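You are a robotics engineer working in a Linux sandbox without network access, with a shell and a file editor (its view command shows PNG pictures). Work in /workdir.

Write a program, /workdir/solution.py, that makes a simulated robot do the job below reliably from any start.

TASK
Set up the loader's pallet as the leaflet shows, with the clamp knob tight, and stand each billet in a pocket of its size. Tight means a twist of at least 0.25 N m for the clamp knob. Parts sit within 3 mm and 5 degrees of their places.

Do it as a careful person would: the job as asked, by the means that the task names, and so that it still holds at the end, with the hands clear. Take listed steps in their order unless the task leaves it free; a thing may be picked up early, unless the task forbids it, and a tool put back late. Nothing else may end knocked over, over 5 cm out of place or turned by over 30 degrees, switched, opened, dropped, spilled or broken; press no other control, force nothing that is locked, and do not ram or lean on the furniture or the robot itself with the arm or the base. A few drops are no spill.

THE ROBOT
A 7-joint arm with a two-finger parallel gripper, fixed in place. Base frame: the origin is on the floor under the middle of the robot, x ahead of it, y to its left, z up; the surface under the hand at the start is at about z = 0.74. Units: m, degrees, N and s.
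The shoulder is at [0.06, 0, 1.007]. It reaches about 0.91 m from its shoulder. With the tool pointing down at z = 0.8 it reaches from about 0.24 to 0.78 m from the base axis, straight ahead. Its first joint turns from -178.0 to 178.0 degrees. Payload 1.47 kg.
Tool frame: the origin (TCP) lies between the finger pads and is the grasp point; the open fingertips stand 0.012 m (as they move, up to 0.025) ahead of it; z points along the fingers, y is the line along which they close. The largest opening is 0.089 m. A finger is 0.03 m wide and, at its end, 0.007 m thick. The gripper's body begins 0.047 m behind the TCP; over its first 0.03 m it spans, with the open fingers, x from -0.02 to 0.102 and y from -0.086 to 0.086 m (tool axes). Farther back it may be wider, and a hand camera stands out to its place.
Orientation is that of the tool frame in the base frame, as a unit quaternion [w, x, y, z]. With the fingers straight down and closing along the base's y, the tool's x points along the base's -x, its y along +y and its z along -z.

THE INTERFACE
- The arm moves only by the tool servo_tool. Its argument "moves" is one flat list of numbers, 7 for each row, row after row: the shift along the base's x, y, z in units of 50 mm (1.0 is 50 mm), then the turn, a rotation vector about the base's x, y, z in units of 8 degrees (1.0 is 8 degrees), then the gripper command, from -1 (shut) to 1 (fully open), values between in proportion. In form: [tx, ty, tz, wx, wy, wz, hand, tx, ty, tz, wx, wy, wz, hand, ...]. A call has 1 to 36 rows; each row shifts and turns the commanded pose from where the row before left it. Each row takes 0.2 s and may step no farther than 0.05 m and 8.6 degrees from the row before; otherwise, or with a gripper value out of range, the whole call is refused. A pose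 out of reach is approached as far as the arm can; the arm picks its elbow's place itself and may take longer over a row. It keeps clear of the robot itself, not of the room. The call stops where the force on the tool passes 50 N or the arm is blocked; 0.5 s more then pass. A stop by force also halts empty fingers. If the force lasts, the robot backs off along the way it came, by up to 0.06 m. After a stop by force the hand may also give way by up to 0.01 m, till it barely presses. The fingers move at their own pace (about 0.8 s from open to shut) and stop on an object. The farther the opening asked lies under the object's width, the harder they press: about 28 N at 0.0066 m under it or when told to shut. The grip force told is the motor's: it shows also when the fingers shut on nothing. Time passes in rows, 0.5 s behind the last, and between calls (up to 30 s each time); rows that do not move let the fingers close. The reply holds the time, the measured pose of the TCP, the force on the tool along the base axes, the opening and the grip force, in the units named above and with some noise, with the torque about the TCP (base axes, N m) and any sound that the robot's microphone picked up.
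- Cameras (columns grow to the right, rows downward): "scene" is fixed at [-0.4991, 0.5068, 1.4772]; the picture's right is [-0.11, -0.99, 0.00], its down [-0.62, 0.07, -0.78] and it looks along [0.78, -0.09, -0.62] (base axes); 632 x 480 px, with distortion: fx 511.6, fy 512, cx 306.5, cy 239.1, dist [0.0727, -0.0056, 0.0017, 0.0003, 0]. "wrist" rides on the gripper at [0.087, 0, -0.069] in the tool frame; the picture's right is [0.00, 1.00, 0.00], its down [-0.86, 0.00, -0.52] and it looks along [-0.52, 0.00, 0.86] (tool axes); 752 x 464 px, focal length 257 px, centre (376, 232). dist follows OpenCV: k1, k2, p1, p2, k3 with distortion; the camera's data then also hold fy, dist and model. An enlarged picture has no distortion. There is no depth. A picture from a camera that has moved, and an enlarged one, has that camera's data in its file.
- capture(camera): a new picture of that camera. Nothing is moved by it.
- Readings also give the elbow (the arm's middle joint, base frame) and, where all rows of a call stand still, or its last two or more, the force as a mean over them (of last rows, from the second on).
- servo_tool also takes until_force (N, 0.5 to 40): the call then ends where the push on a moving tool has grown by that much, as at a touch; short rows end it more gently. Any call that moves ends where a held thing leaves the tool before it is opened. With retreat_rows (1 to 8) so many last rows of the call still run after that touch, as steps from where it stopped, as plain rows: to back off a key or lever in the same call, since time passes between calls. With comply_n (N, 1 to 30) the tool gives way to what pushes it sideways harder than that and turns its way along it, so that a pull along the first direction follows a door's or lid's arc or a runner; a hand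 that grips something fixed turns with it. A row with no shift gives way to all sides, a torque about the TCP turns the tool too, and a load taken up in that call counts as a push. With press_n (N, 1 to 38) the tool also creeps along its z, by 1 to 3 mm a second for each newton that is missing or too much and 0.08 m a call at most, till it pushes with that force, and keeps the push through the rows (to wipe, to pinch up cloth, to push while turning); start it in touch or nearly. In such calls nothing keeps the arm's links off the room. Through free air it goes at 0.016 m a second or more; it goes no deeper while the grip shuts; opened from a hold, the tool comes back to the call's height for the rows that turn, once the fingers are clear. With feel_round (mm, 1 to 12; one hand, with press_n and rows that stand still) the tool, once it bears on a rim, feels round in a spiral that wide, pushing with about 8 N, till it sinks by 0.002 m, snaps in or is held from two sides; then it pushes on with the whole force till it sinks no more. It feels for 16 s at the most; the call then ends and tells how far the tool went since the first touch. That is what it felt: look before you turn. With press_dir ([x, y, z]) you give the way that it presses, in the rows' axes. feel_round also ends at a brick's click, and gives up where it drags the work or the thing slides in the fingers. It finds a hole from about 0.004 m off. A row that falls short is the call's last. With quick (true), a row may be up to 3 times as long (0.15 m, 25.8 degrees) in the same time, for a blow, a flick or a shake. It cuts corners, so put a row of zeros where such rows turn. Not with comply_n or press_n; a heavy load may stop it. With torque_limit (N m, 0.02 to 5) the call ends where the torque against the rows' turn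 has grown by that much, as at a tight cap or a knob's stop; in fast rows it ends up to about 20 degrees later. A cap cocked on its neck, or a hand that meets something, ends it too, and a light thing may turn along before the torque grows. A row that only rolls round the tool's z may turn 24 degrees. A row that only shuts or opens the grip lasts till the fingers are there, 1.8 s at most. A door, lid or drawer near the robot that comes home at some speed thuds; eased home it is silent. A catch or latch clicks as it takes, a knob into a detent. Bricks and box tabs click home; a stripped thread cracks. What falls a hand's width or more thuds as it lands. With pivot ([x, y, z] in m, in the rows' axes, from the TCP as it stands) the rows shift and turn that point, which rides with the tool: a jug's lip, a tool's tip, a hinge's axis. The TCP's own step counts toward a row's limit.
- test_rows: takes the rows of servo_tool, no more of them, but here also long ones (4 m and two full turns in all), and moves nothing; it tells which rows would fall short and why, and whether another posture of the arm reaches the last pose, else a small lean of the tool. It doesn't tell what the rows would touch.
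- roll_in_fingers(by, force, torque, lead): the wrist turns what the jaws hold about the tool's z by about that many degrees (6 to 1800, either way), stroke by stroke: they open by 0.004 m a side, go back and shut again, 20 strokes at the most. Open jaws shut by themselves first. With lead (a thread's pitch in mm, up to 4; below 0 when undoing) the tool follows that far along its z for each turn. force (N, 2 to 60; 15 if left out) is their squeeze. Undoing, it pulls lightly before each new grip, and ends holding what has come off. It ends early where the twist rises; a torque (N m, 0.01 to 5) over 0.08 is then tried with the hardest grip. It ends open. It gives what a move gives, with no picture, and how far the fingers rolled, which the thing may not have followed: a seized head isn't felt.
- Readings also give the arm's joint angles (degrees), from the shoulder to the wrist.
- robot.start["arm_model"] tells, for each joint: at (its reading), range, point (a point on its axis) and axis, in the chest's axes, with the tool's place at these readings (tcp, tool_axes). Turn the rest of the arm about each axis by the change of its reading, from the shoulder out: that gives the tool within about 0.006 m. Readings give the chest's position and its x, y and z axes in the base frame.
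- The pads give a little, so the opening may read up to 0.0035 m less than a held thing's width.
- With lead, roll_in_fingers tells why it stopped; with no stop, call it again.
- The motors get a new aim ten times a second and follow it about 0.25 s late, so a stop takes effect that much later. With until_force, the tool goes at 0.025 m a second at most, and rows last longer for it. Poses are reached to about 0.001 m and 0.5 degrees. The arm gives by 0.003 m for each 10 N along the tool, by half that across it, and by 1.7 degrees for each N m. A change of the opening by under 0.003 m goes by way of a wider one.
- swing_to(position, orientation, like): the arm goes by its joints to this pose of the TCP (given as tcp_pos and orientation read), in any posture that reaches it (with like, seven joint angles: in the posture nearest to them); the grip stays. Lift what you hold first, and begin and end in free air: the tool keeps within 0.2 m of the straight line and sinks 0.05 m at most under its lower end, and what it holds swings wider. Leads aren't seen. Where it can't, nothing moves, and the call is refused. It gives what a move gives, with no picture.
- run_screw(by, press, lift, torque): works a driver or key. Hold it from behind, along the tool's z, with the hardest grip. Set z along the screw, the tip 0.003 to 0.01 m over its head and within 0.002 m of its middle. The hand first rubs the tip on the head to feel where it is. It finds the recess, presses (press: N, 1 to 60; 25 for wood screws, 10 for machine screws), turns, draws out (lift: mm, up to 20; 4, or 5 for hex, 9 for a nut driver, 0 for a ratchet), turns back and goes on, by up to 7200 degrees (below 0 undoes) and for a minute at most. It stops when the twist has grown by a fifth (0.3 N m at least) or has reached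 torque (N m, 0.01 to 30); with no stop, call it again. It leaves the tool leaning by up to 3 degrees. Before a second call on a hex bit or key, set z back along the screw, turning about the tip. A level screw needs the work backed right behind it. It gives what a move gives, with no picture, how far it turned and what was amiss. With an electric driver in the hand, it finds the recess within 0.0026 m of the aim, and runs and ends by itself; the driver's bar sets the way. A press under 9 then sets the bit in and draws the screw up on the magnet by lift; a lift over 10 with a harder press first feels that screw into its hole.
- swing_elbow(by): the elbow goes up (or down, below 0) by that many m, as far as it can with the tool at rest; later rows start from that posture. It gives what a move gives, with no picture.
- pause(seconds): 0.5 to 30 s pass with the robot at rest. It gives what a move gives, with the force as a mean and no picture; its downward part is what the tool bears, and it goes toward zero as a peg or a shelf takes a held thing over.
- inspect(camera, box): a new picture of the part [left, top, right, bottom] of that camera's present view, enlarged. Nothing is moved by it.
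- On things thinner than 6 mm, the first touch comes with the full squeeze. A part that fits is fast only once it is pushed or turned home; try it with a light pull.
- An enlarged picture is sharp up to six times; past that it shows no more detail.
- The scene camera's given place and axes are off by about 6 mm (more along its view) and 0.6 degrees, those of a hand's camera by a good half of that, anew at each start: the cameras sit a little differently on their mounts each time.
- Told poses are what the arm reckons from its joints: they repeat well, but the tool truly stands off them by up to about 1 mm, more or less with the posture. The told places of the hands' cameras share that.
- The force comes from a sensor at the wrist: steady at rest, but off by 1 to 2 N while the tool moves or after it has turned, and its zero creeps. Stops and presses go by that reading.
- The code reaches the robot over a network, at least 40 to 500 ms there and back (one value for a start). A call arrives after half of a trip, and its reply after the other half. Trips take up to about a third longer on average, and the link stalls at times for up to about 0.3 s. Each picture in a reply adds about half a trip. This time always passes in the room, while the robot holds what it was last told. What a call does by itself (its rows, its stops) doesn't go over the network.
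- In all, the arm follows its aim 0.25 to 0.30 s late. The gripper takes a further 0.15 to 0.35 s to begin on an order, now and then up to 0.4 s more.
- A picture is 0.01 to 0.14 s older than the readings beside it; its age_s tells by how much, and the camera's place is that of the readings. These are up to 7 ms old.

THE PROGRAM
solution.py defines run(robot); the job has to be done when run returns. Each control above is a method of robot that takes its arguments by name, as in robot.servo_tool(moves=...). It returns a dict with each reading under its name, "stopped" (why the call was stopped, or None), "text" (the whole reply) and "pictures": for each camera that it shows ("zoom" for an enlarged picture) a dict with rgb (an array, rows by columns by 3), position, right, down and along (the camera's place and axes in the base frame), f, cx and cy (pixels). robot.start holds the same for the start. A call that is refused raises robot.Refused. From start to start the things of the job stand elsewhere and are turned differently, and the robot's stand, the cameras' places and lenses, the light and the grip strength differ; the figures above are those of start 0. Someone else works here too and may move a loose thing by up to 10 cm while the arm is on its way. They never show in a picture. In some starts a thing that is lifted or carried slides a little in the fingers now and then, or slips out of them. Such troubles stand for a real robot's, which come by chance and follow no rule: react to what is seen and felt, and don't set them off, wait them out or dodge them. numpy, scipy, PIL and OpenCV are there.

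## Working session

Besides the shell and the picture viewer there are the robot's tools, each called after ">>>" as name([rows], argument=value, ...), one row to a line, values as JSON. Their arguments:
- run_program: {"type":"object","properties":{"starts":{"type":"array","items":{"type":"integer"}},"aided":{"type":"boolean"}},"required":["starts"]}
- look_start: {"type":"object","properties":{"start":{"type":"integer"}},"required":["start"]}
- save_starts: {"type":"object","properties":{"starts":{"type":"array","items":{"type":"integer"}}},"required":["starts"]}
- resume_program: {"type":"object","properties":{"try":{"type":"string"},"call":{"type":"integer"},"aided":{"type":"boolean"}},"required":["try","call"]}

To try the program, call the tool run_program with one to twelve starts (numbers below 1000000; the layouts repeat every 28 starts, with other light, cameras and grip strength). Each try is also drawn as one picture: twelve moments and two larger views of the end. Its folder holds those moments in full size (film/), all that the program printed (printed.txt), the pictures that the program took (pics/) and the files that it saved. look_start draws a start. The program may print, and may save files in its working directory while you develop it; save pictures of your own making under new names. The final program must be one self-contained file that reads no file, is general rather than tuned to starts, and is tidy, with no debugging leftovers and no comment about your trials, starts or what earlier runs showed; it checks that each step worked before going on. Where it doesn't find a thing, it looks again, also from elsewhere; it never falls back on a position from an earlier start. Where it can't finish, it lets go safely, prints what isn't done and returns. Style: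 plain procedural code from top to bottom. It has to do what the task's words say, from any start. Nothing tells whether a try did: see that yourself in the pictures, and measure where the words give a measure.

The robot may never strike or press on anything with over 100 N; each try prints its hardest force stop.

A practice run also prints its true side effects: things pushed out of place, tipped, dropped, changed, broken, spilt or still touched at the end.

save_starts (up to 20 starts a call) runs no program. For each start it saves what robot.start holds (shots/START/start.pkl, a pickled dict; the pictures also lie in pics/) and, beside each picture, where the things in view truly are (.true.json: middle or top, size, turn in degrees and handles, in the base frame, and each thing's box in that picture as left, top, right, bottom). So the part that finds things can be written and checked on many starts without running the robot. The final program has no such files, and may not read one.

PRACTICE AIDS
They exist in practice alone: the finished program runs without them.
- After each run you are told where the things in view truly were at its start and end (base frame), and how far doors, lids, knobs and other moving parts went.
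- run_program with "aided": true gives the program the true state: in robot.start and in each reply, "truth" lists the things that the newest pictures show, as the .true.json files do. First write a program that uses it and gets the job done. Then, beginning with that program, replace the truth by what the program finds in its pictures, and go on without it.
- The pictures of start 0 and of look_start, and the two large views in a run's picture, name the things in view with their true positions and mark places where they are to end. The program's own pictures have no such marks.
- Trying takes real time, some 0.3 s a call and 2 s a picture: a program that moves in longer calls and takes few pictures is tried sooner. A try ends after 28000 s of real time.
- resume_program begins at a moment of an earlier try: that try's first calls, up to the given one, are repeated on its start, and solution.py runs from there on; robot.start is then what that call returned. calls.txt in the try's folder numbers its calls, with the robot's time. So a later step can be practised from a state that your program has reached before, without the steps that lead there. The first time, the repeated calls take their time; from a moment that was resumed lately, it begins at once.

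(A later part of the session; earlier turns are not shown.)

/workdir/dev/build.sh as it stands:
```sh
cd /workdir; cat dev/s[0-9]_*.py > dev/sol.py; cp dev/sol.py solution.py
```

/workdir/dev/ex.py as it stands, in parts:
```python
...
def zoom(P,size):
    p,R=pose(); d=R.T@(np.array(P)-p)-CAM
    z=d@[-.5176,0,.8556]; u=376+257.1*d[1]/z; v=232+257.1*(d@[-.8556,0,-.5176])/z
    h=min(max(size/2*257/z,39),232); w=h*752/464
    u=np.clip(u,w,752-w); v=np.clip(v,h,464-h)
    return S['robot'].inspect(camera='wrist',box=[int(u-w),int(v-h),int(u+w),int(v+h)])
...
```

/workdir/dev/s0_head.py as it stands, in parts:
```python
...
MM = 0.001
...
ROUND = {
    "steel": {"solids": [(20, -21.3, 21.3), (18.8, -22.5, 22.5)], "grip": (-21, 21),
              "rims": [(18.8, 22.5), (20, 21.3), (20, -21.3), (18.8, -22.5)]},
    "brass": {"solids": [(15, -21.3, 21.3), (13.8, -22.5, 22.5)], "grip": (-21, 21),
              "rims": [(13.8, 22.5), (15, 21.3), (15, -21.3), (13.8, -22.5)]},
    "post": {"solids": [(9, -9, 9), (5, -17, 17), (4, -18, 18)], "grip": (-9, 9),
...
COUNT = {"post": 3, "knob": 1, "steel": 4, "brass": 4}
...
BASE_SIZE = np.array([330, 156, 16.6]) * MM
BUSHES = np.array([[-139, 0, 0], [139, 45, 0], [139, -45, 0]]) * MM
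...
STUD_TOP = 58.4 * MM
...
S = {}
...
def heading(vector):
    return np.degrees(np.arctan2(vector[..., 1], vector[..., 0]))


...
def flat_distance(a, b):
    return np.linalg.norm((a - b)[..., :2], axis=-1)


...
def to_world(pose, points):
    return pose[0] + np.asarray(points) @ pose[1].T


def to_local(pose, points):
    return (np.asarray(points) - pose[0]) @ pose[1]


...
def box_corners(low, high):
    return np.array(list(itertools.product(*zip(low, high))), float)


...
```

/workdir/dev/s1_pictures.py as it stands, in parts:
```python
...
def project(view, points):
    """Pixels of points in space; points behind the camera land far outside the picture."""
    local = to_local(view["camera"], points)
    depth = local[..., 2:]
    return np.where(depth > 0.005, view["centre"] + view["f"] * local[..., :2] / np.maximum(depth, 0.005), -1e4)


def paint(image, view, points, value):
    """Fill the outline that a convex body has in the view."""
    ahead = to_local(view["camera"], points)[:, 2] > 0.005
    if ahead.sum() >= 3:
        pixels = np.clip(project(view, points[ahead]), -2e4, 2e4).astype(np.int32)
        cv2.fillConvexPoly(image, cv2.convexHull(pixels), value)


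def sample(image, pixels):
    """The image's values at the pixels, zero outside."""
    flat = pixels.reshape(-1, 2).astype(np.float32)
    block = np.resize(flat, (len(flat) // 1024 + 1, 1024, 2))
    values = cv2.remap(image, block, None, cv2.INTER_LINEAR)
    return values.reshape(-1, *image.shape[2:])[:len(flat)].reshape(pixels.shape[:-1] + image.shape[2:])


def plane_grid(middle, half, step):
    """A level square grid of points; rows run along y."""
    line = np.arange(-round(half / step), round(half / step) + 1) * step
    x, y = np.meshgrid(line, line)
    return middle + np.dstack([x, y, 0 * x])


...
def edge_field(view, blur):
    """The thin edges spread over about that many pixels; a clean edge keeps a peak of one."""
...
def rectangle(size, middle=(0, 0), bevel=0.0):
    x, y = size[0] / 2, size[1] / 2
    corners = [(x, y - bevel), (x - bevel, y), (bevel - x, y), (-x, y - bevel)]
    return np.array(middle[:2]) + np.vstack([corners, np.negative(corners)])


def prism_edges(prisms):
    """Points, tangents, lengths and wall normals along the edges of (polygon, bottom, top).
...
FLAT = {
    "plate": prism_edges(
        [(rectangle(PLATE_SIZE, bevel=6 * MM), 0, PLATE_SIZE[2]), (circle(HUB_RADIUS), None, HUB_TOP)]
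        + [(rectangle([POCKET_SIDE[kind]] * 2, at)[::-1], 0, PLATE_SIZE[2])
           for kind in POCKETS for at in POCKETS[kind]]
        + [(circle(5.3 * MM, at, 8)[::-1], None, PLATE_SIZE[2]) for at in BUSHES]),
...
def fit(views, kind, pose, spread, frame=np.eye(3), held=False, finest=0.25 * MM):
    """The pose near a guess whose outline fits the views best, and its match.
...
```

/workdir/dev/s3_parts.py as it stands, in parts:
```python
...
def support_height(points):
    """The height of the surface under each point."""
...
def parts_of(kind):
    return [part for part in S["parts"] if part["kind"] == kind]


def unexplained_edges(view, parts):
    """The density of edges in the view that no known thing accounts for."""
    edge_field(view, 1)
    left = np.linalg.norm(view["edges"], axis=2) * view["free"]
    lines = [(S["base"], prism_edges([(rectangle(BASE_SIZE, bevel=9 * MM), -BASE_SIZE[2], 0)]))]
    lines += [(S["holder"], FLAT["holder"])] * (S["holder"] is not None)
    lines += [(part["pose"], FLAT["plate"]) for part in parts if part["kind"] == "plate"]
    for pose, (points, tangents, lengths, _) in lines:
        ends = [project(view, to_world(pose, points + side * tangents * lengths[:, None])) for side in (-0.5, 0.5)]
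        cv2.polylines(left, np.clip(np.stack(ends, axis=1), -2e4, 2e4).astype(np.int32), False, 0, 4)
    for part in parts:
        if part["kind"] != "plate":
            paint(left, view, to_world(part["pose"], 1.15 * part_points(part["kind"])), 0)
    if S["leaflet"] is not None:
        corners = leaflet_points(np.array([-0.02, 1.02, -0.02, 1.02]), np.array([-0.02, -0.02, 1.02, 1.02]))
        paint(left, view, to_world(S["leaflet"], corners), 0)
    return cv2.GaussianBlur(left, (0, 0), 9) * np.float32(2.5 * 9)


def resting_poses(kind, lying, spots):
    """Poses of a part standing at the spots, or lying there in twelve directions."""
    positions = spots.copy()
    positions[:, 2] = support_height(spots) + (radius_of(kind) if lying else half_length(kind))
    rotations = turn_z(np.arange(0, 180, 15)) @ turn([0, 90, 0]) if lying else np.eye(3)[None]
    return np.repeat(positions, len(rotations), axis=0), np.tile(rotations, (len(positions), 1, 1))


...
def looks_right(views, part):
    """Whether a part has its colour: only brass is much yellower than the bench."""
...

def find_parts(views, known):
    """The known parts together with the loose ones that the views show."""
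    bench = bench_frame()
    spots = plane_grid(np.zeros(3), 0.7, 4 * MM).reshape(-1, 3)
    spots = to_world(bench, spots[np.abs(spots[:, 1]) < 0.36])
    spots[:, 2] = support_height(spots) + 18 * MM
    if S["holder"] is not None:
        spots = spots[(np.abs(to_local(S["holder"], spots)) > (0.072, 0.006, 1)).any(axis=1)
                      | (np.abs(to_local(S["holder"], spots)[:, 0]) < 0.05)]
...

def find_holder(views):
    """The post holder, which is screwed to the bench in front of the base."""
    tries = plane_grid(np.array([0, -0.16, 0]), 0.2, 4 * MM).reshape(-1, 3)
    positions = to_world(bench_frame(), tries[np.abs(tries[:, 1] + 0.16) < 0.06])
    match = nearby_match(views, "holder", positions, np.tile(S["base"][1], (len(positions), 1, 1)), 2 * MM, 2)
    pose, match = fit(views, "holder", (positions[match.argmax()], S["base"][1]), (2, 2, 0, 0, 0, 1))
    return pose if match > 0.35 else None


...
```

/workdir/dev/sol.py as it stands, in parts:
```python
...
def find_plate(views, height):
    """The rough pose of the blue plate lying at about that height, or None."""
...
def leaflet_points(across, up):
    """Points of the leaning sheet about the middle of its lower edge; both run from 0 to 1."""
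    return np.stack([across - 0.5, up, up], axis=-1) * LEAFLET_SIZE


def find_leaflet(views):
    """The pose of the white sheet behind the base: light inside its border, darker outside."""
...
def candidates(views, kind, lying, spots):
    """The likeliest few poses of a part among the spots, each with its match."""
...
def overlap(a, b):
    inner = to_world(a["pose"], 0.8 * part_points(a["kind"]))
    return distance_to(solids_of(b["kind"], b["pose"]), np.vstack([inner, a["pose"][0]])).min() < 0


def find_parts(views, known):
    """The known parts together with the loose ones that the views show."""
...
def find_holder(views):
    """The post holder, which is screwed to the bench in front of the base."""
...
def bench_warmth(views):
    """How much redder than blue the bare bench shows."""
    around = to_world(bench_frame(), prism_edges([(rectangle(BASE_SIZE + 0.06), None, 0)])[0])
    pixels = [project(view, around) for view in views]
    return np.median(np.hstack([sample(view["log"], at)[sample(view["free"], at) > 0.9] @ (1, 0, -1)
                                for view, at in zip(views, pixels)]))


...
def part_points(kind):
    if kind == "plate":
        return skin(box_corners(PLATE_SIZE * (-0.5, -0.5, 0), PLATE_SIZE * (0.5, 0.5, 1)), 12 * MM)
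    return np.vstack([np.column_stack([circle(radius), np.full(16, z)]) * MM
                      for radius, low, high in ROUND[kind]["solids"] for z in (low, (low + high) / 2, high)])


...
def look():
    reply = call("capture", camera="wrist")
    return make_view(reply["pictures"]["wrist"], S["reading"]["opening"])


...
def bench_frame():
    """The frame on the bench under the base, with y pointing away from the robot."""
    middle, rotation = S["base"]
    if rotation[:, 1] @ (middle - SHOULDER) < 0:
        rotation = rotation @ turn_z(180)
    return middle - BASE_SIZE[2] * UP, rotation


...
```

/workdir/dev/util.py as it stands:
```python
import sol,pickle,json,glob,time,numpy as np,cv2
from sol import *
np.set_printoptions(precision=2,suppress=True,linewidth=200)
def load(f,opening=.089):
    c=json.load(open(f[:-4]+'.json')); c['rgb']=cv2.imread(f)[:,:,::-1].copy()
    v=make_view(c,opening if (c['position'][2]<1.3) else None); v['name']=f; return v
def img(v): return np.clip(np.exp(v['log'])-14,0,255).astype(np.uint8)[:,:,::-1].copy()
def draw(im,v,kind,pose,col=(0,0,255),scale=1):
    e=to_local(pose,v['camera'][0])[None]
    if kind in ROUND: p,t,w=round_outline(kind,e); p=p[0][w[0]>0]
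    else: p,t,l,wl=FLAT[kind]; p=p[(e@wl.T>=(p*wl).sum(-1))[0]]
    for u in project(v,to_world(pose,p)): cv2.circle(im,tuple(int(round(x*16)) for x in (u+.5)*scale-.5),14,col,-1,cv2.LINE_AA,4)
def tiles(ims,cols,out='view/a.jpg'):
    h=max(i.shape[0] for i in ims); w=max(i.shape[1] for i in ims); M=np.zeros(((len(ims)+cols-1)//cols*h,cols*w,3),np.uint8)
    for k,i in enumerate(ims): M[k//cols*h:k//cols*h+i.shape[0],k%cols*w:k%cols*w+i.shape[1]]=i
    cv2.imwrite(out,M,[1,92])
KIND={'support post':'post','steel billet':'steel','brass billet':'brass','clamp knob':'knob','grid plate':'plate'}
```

View /workdir/view/a.jpg

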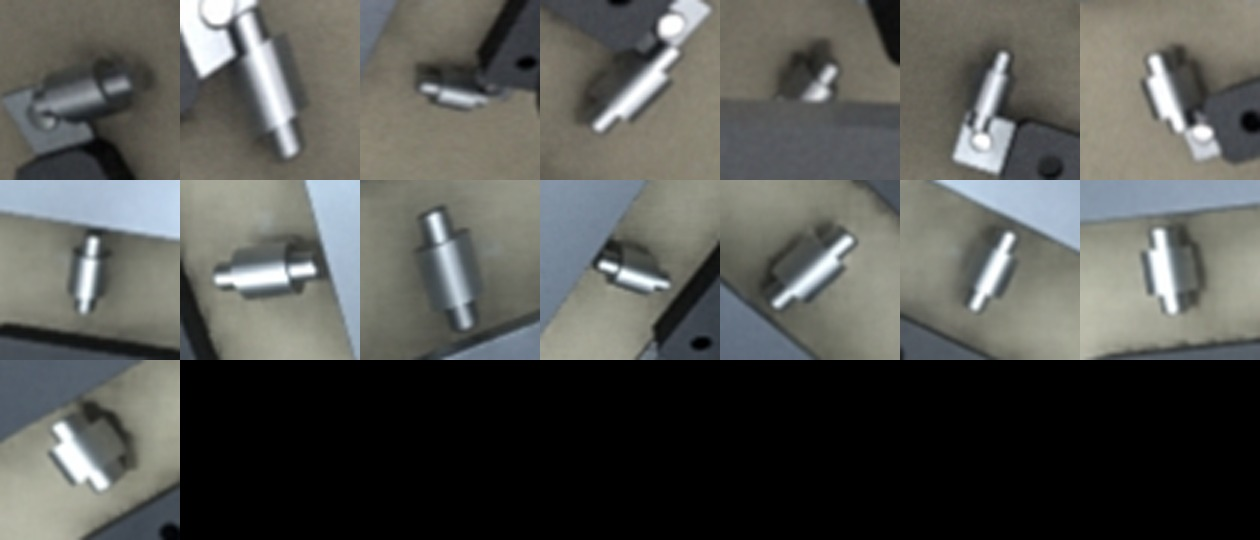

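```bash
cd /workdir && cat > dev/t6.py <<'E'
from util import *
import sys
ims=[]
for run in sys.argv[1:]:
    S.clear(); S.update(pickle.load(open(run+'/state.pkl','rb'))); S['table']=S['base'][0][2]-BASE_SIZE[2]
    V=[load(f) for f in sorted(glob.glob(run+'/pics/*wrist.png'))[1:]]
    Z=[load(f) for f in sorted(glob.glob(run+'/pics/*zoom.png'))]
    S['leaflet']=find_leaflet(V); S['warmth']=bench_warmth(V); S['holder']=find_holder(V)
    p=find_plate(V,S['table']); p,m=fit(V[:6],'plate',p,(4,4,0,0,0,3)); S['parts']=[dict(kind='plate',pose=p)]
    t=[t for t in S['truth'] if t['tilt']>0][0]; print(t)
    P=np.array(t['centre'])
    spots=plane_grid(P,.008,.002).reshape(-1,3)
    for c in candidates(V,'post',True,spots)[:2]: print('near truth',c['match'],(c['pose'][0]-P)*1000,heading(c['pose'][1][:,2]))
    parts=find_parts(V,S['parts'])
    for q in sorted(S['pool'],key=lambda q:-q['match']):
        if q['kind']=='post': print('  ',round(q['match'],2),'L' if q['pose'][1][2,2]<.5 else 'S',to_local(bench_frame(),q['pose'][0])*1000,round(flat_distance(q['pose'][0],P)*1000), any(overlap(q,o) for o in parts))
    z=min([z for z in Z if z['opening']],key=lambda z:np.linalg.norm(project(z,P)-(376,232)))
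    spots=plane_grid(P,.02,.003).reshape(-1,3)
    for ly in (0,1):
      for c in candidates([z],'post',ly,spots)[:3]:
        pose,m=fit([z],'post',c['pose'],(1.5,1.5,0,0,0,5*ly)); print('zoom',ly,c['match'],m,(pose[0]-P)*1000,heading(pose[1][:,2]))
        if ly and flat_distance(pose[0],P)<.003: im=img(z); draw(im,z,'post',pose); ims.append(im)
tiles(ims,2)
E
python dev/t6.py runs/008_start18 runs/009_start9; python - <<'E'
import json,glob,numpy as np
for s in range(28):
    T=json.load(open(glob.glob(f'/workdir/shots/{s}/pics/*scene.true.json')[0]))
    T=T if isinstance(T,list) else T['things']
    r=lambda n:[round(float(np.hypot(t['centre'][0]-.06,t['centre'][1])),2) for t in T if t['name']==n]
    print(s,r('pallet base'),'plate',r('grid plate'),'knob',r('clamp knob'),'post',r('support post'),'st',max(r('steel billet')),'br',max(r('brass billet')))
E
```

```text
{'name': 'support post', 'centre': [0.277, 0.384, 0.749], 'size': [0.018, 0.018, 0.036], 'yaw': 133.0, 'tilt': 90, 'foot_top_z': [0.737, 0.761]}
near truth 0.29386876867574196 [ 0.   -1.   -0.37] 45.00000000000001
   0.67 S [200. -76.  18.] 330 True
   0.54 S [ 138.59 -208.     18.  ] 277 True
   0.4 S [140.    45.41  34.6 ] 317 True
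   0.27 L [-121.41 -136.      9.  ] 10 False
   0.26 S [  26.59 -146.59   18.  ] 154 False
   0.26 S [-139.29    4.71   34.6 ] 132 False
   0.25 L [  20. -156.    9.] 149 False
   0.24 L [-380.71  -21.88   14.  ] 275 True
   0.24 L [-104. -140.   29.] 26 False
   0.23 L [-396.  -24.   14.] 289 True
   0.23 L [141.41  52.    25.6 ] 322 True
   0.23 L [ 137.41 -212.      9.  ] 277 True
   0.23 S [ 332.71 -167.29   18.  ] 460 True
   0.21 S [-384.    -18.59   23.  ] 280 True
zoom 0 0.29958654364670684 0.2586503580590572 [ 7.4  12.44  8.63] 0.0
zoom 0 0.2980194622375832 0.24652158045407727 [-2.99 -0.6   8.63] 0.0
zoom 0 0.21677212327964016 0.1811120697845772 [  4.08 -19.04   8.63] 0.0
zoom 1 0.36290746281191716 0.6606431037776219 [-0.37 -0.47 -0.37] 43.07031648372286
zoom 1 0.25568410250097107 0.24213616573225263 [-10.   -11.57  -0.37] 41.8854450319336
zoom 1 0.21797643250281895 0.21055544108184884 [  9.54 -20.37  -0.37] 141.4104188211636
{'name': 'support post', 'centre': [0.301, 0.469, 0.749], 'size': [0.018, 0.018, 0.036], 'yaw': -45.0, 'tilt': 90, 'foot_top_z': [0.738, 0.759]}
near truth 0.3179038975458038 [0.   0.   0.68] 45.00000000000001
   0.63 S [ 198.59 -126.59   18.  ] 269 True
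   0.62 S [ -86.59 -176.     18.  ] 77 True
   0.39 S [139.29  47.29  34.6 ] 256 True
   0.35 S [136.71 -51.29  34.6 ] 212 False
   0.31 S [-140.71    2.12   34.6 ] 125 False
   0.26 L [139.29  47.29  25.6 ] 256 True
   0.26 L [  26.59 -145.41    9.  ] 106 False
   0.25 L [-141.41    0.     25.6 ] 124 False
   0.25 S [-303.29  -18.12   23.  ] 248 True
   0.23 L [  17.88 -155.29    9.  ] 103 False
   0.23 L [-120. -156.    9.] 75 False
   0.22 L [-120.   -142.83    9.  ] 66 False
   0.21 S [-76. -88.  18.] 14 False
   0.19 L [-315.29   -6.12   14.  ] 263 True
zoom 0 0.2859797158021471 0.21735076766190226 [ 5.98 10.13  9.68] 0.0
zoom 1 0.4531103487713073 0.7594952569589998 [0.21 0.05 0.68] 45.20233973953062
zoom 1 0.20795362340509824 0.21436435990054867 [ -0.27 -19.46   0.68] 135.56060919279327
zoom 1 0.23836491064899587 0.25649757222254166 [17.5  -3.08  0.68] 135.66370602580304
0 [0.62] plate [0.72] knob [0.43] post [0.43, 0.49, 0.58] st 0.73 br 0.8
1 [0.52] plate [0.7] knob [0.43] post [0.35, 0.37, 0.38] st 0.59 br 0.52
2 [] plate [0.73] knob [0.58] post [0.38, 0.54, 0.55] st 0.83 br 0.7
3 [0.57] plate [0.72] knob [0.41] post [0.52, 0.34, 0.67] st 0.64 br 0.65
4 [0.56] plate [0.66] knob [0.56] post [0.36, 0.38, 0.4] st 0.82 br 0.75
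5 [0.57] plate [0.71] knob [0.34] post [0.46, 0.46, 0.54] st 0.61 br 0.71
6 [0.5] plate [0.66] knob [0.3] post [0.59, 0.41, 0.35] st 0.59 br 0.64
7 [] plate [0.7] knob [0.3] post [0.32, 0.52, 0.37] st 0.63 br 0.71
8 [] plate [0.76] knob [0.54] post [0.37, 0.44, 0.42] st 0.65 br 0.83
9 [] plate [0.71] knob [0.56] post [0.49, 0.46, 0.53] st 0.75 br 0.75
10 [0.55] plate [0.72] knob [0.59] post [0.45, 0.41, 0.68] st 0.78 br 0.73
11 [0.5] plate [0.55] knob [0.37] post [0.39, 0.3, 0.3] st 0.74 br 0.79
12 [0.62] plate [0.76] knob [0.54] post [0.42, 0.4, 0.65] st 0.72 br 0.7
13 [0.63] plate [0.8] knob [0.49] post [0.5, 0.57, 0.5] st 0.69 br 0.7
14 [0.65] plate [0.81] knob [0.5] post [0.58, 0.54, 0.59] st 0.84 br 0.71
15 [] plate [0.76] knob [0.71] post [0.39, 0.43, 0.51] st 0.75 br 0.66
16 [] plate [0.68] knob [0.54] post [0.39, 0.42, 0.37] st 0.77 br 0.59
17 [] plate [0.79] knob [0.56] post [0.37, 0.42, 0.78] st 0.63 br 0.67
18 [0.55] plate [0.65] knob [0.52] post [0.44, 0.37, 0.52] st 0.76 br 0.82
19 [] plate [0.68] knob [0.36] post [0.43, 0.41, 0.52] st 0.82 br 0.68
20 [0.57] plate [0.69] knob [0.42] post [0.54, 0.44, 0.48] st 0.83 br 0.68
21 [0.5] plate [0.68] knob [0.6] post [0.38, 0.39, 0.42] st 0.65 br 0.55
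22 [] plate [0.81] knob [0.48] post [0.62, 0.52, 0.72] st 0.68 br 0.74
23 [] plate [0.85] knob [0.56] post [0.49, 0.44, 0.61] st 0.72 br 0.84
24 [0.5] plate [0.6] knob [0.37] post [0.43, 0.37, 0.39] st 0.78 br 0.69
25 [0.5] plate [0.67] knob [0.56] post [0.42, 0.32, 0.62] st 0.67 br 0.56
26 [] plate [0.7] knob [0.41] post [0.48, 0.51, 0.43] st 0.69 br 0.8
27 [0.51] plate [0.68] knob [0.51] post [0.28, 0.45, 0.43] st 0.77 br 0.66
```

View /workdir/view/a.jpg

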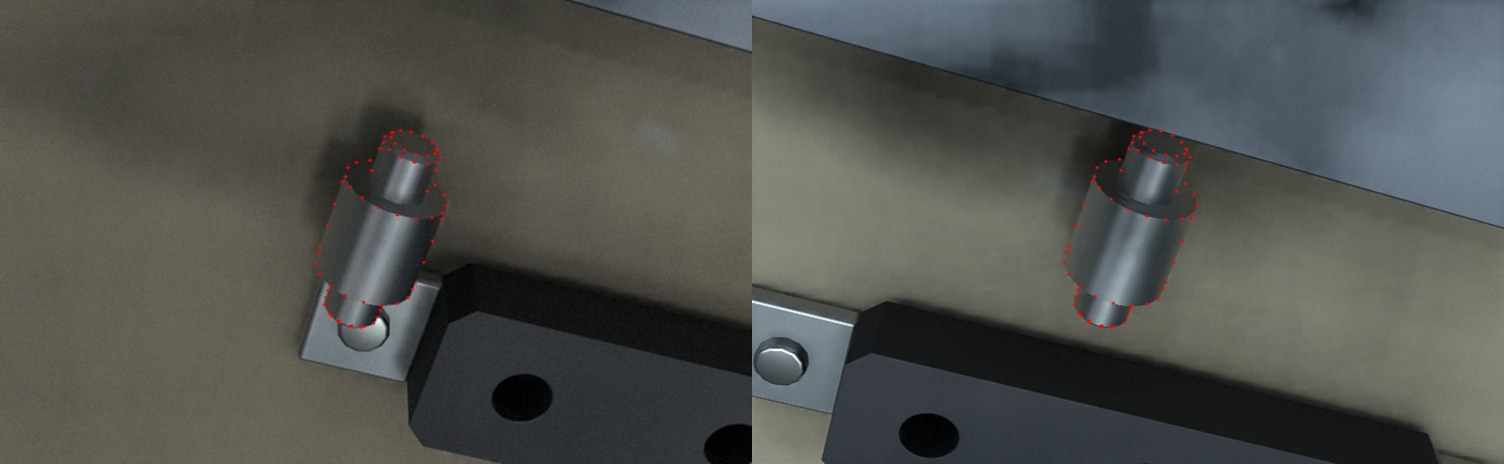

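```bash
cd /workdir && python - <<'E'
import re
s=open('dev/s3_parts.py').read()
a=s.index('def unexplained_edges'); b=s.index('def resting_poses')
s=s[:a]+'''def missing_kinds():
    return [kind for kind in COUNT if len(parts_of(kind)) < COUNT[kind]]


def unexplained_edges(view):
    """The density of edges in the view that no known thing accounts for."""
    edge_field(view, 1)
    left = np.linalg.norm(view["edges"], axis=2) * view["free"]
    lines = [(S["base"], prism_edges([(rectangle(BASE_SIZE, bevel=9 * MM), -BASE_SIZE[2], 0)]))]
    lines += [(S["holder"], FLAT["holder"])] * (S["holder"] is not None)
    lines += [(part["pose"], FLAT["plate"]) for part in parts_of("plate")]
    for pose, (points, tangents, lengths, _) in lines:
        ends = [project(view, to_world(pose, points + side * tangents * lengths[:, None])) for side in (-0.5, 0.5)]
        cv2.polylines(left, np.clip(np.stack(ends, axis=1), -2e4, 2e4).astype(np.int32), False, 0, 4)
    bodies = [to_world(S["base"], bush + box_corners((-0.014, -0.014, 0), (0.014, 0.014, 0))) for bush in BUSHES]
    bodies.append(to_world(S["base"], box_corners((-0.007, -0.007, 0), (0.007, 0.007, STUD_TOP + 3 * MM))))
    bodies += [to_world(part["pose"], 1.15 * part_points(part["kind"])) for part in S["parts"] if part["kind"] in ROUND]
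    if S["leaflet"] is not None:
        corners = leaflet_points(np.array([-0.02, 1.02, -0.02, 1.02]), np.array([-0.02, -0.02, 1.02, 1.02]))
        bodies.append(to_world(S["leaflet"], corners))
    for body in bodies:
        paint(left, view, body, 0)
    return cv2.GaussianBlur(left, (0, 0), 9) * np.float32(2.5 * 9)


def cluttered_spots(views, full):
    """Spots on the bench with unexplained edges in most views, the most cluttered first."""
    spots = plane_grid(np.zeros(3), 0.7, 4 * MM).reshape(-1, 3)
    spots = to_world(bench_frame(), spots[np.abs(spots[:, 1]) < 0.36])
    spots[:, 2] = support_height(spots) + 14 * MM
    busy, seen = np.zeros((2, len(spots)))
    for view in views:
        pixels = project(view, spots)
        free = sample(view["free"], pixels) * (np.linalg.norm(spots - view["camera"][0], axis=1) < 0.55)
        busy += free * np.minimum(sample(unexplained_edges(view), pixels) / full, 1)
        seen += free
    busy /= np.maximum(seen, min(len(views), 1.5))
    return spots[np.argsort(-busy)[:min((busy * full > 0.21).sum(), 12000)]]


'''+s[b:]
a=s.index('def find_parts'); b=s.index('def find_holder')
s=s[:a]+'''def accept_parts(views, pool, least):
    """Take the best matches for the parts that are missing into the known ones."""
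    for part in sorted(pool, key=lambda part: -part["match"]):
        on_fitting = flat_distance(to_world(S["base"], np.vstack([BUSHES, np.zeros(3)])), part["pose"][0]).min() < 10 * MM
        if (part["match"] > least + 0.1 * on_fitting and part["kind"] in missing_kinds() and looks_right(views, part)
                and not any(overlap(part, other) for other in S["parts"])):
            S["parts"].append(part)


def find_standing_parts(views):
    spots = cluttered_spots(views, 0.3)
    if len(spots):
        accept_parts(views, [part for kind in missing_kinds() for part in candidates(views, kind, False, spots)], 0.48)


def suspect_spots(views, count):
    """The places most worth a close look."""
    spots, suspects = cluttered_spots(views, 0.9), []
    while len(spots) and len(suspects) < count:
        suspects.append(spots[0])
        spots = spots[flat_distance(spots, spots[0]) > 35 * MM]
    return suspects


'''+s[b:]
open('dev/s3_parts.py','w').write(s)
E
sh dev/build.sh; cat > dev/t5.py <<'E'
from util import *
import sys
for run in sys.argv[1:]:
    S.clear(); S.update(pickle.load(open(run+'/state.pkl','rb'))); S['table']=S['base'][0][2]-BASE_SIZE[2]
    V=[load(f) for f in sorted(glob.glob(run+'/pics/*wrist.png'))[1:]]; t0=time.time()
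    S['leaflet']=find_leaflet(V); S['warmth']=bench_warmth(V); S['holder']=find_holder(V)
    p=find_plate(V,S['table']); p,m=fit(V[:6],'plate',p,(4,4,0,0,0,3)); S['parts']=[dict(kind='plate',pose=p)]
    t1=time.time(); find_standing_parts(V); parts=S['parts']
    print(run,'t %.1f %.1f'%(t1-t0,time.time()-t1))
    def err(q):
        return min([flat_distance(np.array(t['centre']),q['pose'][0]) for t in S['truth'] if KIND.get(t['name'])==q['kind'] and (t['tilt']>0)==(q['pose'][1][2,2]<.5)]+[1])*1000
    print('  ',len(parts),' '.join(f"{q['kind'][0]}{q.get('match',0):.2f}/{err(q):.0f}" for q in parts))
    L=[np.array(t['centre']) for t in S['truth'] if t['tilt']>0]
    print([ (to_local(bench_frame(),p)[:2]*1000).round().tolist()+[round(flat_distance(p,l)*1000) for l in L] for p in suspect_spots(V,8)])
    pickle.dump(dict(S),open(run+'/state2.pkl','wb'))
E
python dev/t5.py runs/008_start18 runs/009_start{9,2,25,23,5}
```

```text
runs/008_start18 t 4.4 1.8
   12 p0.00/1 b0.77/1 s0.76/1 s0.75/0 b0.74/1 s0.74/1 s0.72/1 b0.72/1 b0.72/1 p0.67/1 k0.65/1 p0.54/1
[[-568.0, -228.0, 453], [-532.0, -228.0, 418], [-136.0, -340.0, 213], [-492.0, -228.0, 380], [-204.0, -228.0, 128], [664.0, -4.0, 799], [-100.0, -340.0, 215], [-180.0, -340.0, 220]]
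runs/009_start9 t 4.1 1.8
   12 p0.00/0 b0.79/1 b0.78/1 s0.77/1 s0.77/1 s0.76/0 s0.75/1 b0.74/1 b0.74/1 k0.65/1 p0.63/1 p0.62/1
[[-196.0, -224.0, 177], [-72.0, -88.0, 13], [400.0, -236.0, 489], [-92.0, -332.0, 233], [-240.0, -224.0, 211], [452.0, -236.0, 539], [-292.0, -224.0, 255], [640.0, -168.0, 713]]
runs/009_start2 t 4.2 1.7
   13 p0.00/1 b0.82/0 b0.80/1 b0.80/0 b0.79/1 s0.76/1 s0.75/1 k0.74/1 s0.74/1 s0.73/0 p0.71/1 p0.69/0 p0.64/1
[[24.0, -332.0], [80.0, -332.0], [640.0, -96.0], [-12.0, -332.0], [-124.0, -316.0], [-112.0, -148.0], [696.0, -36.0], [660.0, -36.0]]
runs/009_start25 t 4.0 1.9
   13 p0.00/0 b0.81/0 s0.79/2 b0.78/1 b0.76/1 b0.76/2 s0.75/1 s0.74/0 s0.73/0 k0.70/1 p0.70/1 p0.68/0 p0.68/1
[[28.0, -136.0], [640.0, -140.0], [700.0, -140.0], [-116.0, -136.0], [-124.0, -232.0], [284.0, -232.0], [-544.0, -224.0], [632.0, -216.0]]
runs/009_start23 t 4.3 1.9
   13 p0.00/0 b0.82/0 b0.82/0 b0.82/0 b0.81/1 s0.81/0 s0.76/0 s0.75/0 s0.75/1 k0.69/0 p0.65/0 p0.64/0 p0.63/1
[[-480.0, -224.0], [-516.0, -224.0], [-296.0, -224.0], [-332.0, -224.0], [-444.0, -224.0], [-560.0, -224.0], [504.0, -228.0], [-408.0, -224.0]]
runs/009_start5 t 4.1 1.9
   13 p0.00/1 s0.77/1 s0.76/1 b0.75/1 s0.75/1 b0.73/1 p0.73/1 b0.73/1 s0.72/2 b0.71/1 k0.66/2 p0.61/1 p0.52/1
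[[516.0, -236.0], [92.0, -336.0], [32.0, -228.0], [-68.0, -228.0], [552.0, -236.0], [692.0, -8.0], [-364.0, -220.0], [32.0, -144.0]]
```

```bash
cd /workdir && python - <<'E'
s=open('dev/s3_parts.py').read()
s=s.replace('''    """The density of edges in the view that no known thing accounts for."""
    edge_field(view, 1)
    left = np.linalg.norm(view["edges"], axis=2) * view["free"]
''','''    """The density of edges in the view that no known thing accounts for; straight lines count little."""
    edge_field(view, 1)
    left = view["free"].copy()
''')
s=s.replace('''    return cv2.GaussianBlur(left, (0, 0), 9) * np.float32(2.5 * 9)
''','''    edges = view["edges"] * left[..., None]
    spread = cv2.GaussianBlur(np.dstack([edges, np.linalg.norm(edges, axis=2)]), (0, 0), 9) * np.float32(2.5 * 9)
    return spread[..., 2] - 0.8 * np.linalg.norm(spread[..., :2], axis=2)
''')
s=s.replace("(busy * full > 0.21)","(busy * full > 0.1)").replace("cluttered_spots(views, 0.3)","cluttered_spots(views, 0.2)").replace("cluttered_spots(views, 0.9)","cluttered_spots(views, 0.5)")
s=s.replace("busy /= np.maximum(seen, min(len(views), 1.5))","busy /= seen + 0.6")
open('dev/s3_parts.py','w').write(s)
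E
sh dev/build.sh;python dev/t5.py runs/008_start18 runs/009_start{9,2,25,23,5}
```

```text
runs/008_start18 t 4.3 2.0
   12 p0.00/1 b0.77/1 s0.76/1 s0.75/0 b0.74/1 s0.74/1 s0.72/1 b0.72/1 b0.72/1 p0.67/1 k0.65/1 p0.54/1
[[-116.0, -120.0, 12], [20.0, -140.0, 147], [-48.0, -256.0, 151], [-132.0, -152.0, 26], [-44.0, -292.0, 184], [-372.0, -24.0, 267], [120.0, -204.0, 258], [72.0, -236.0, 226]]
runs/009_start9 t 4.3 2.2
   12 p0.00/0 b0.79/1 b0.78/1 s0.77/1 s0.77/1 s0.76/0 s0.75/1 b0.74/1 b0.74/1 k0.65/1 p0.63/1 p0.62/1
[[-64.0, -120.0, 20], [-52.0, -80.0, 27], [20.0, -160.0, 107], [-88.0, -92.0, 20], [-112.0, -148.0, 64], [-312.0, -28.0, 253], [-88.0, -240.0, 141], [4.0, -336.0, 247]]
runs/009_start2 t 4.1 2.0
   13 p0.00/1 b0.82/0 b0.80/1 b0.80/0 b0.79/1 s0.76/1 s0.75/1 k0.74/1 s0.74/1 s0.73/0 p0.71/1 p0.69/0 p0.64/1
[[16.0, -156.0], [-120.0, -148.0], [84.0, -168.0], [0.0, -304.0], [40.0, -320.0], [-24.0, -276.0], [-28.0, -336.0], [-240.0, -240.0]]
runs/009_start25 t 4.0 2.1
   13 p0.00/0 b0.81/0 s0.79/2 b0.78/1 b0.76/1 b0.76/2 s0.75/1 s0.74/0 s0.73/0 k0.70/1 p0.70/1 p0.68/0 p0.68/1
[[-120.0, -148.0], [16.0, -136.0], [-84.0, -272.0], [-44.0, -248.0], [32.0, -168.0], [-80.0, -100.0], [-48.0, -284.0], [88.0, -108.0]]
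runs/009_start23 t 4.0 2.0
   13 p0.00/0 b0.82/0 b0.82/0 b0.82/0 b0.81/1 s0.81/0 s0.76/0 s0.75/0 s0.75/1 k0.69/0 p0.65/0 p0.64/0 p0.63/1
[[-124.0, -132.0], [24.0, -160.0], [-352.0, 8.0], [400.0, -104.0], [180.0, -304.0], [20.0, -256.0], [-368.0, 44.0], [72.0, -300.0]]
runs/009_start5 t 3.9 1.9
   13 p0.00/1 s0.77/1 s0.76/1 b0.75/1 s0.75/1 b0.73/1 p0.73/1 b0.73/1 s0.72/2 b0.71/1 k0.66/2 p0.61/1 p0.52/1
[[16.0, -136.0], [-128.0, -140.0], [56.0, -316.0], [-328.0, -40.0], [8.0, -320.0], [64.0, -228.0], [168.0, -308.0], [-4.0, -356.0]]
```

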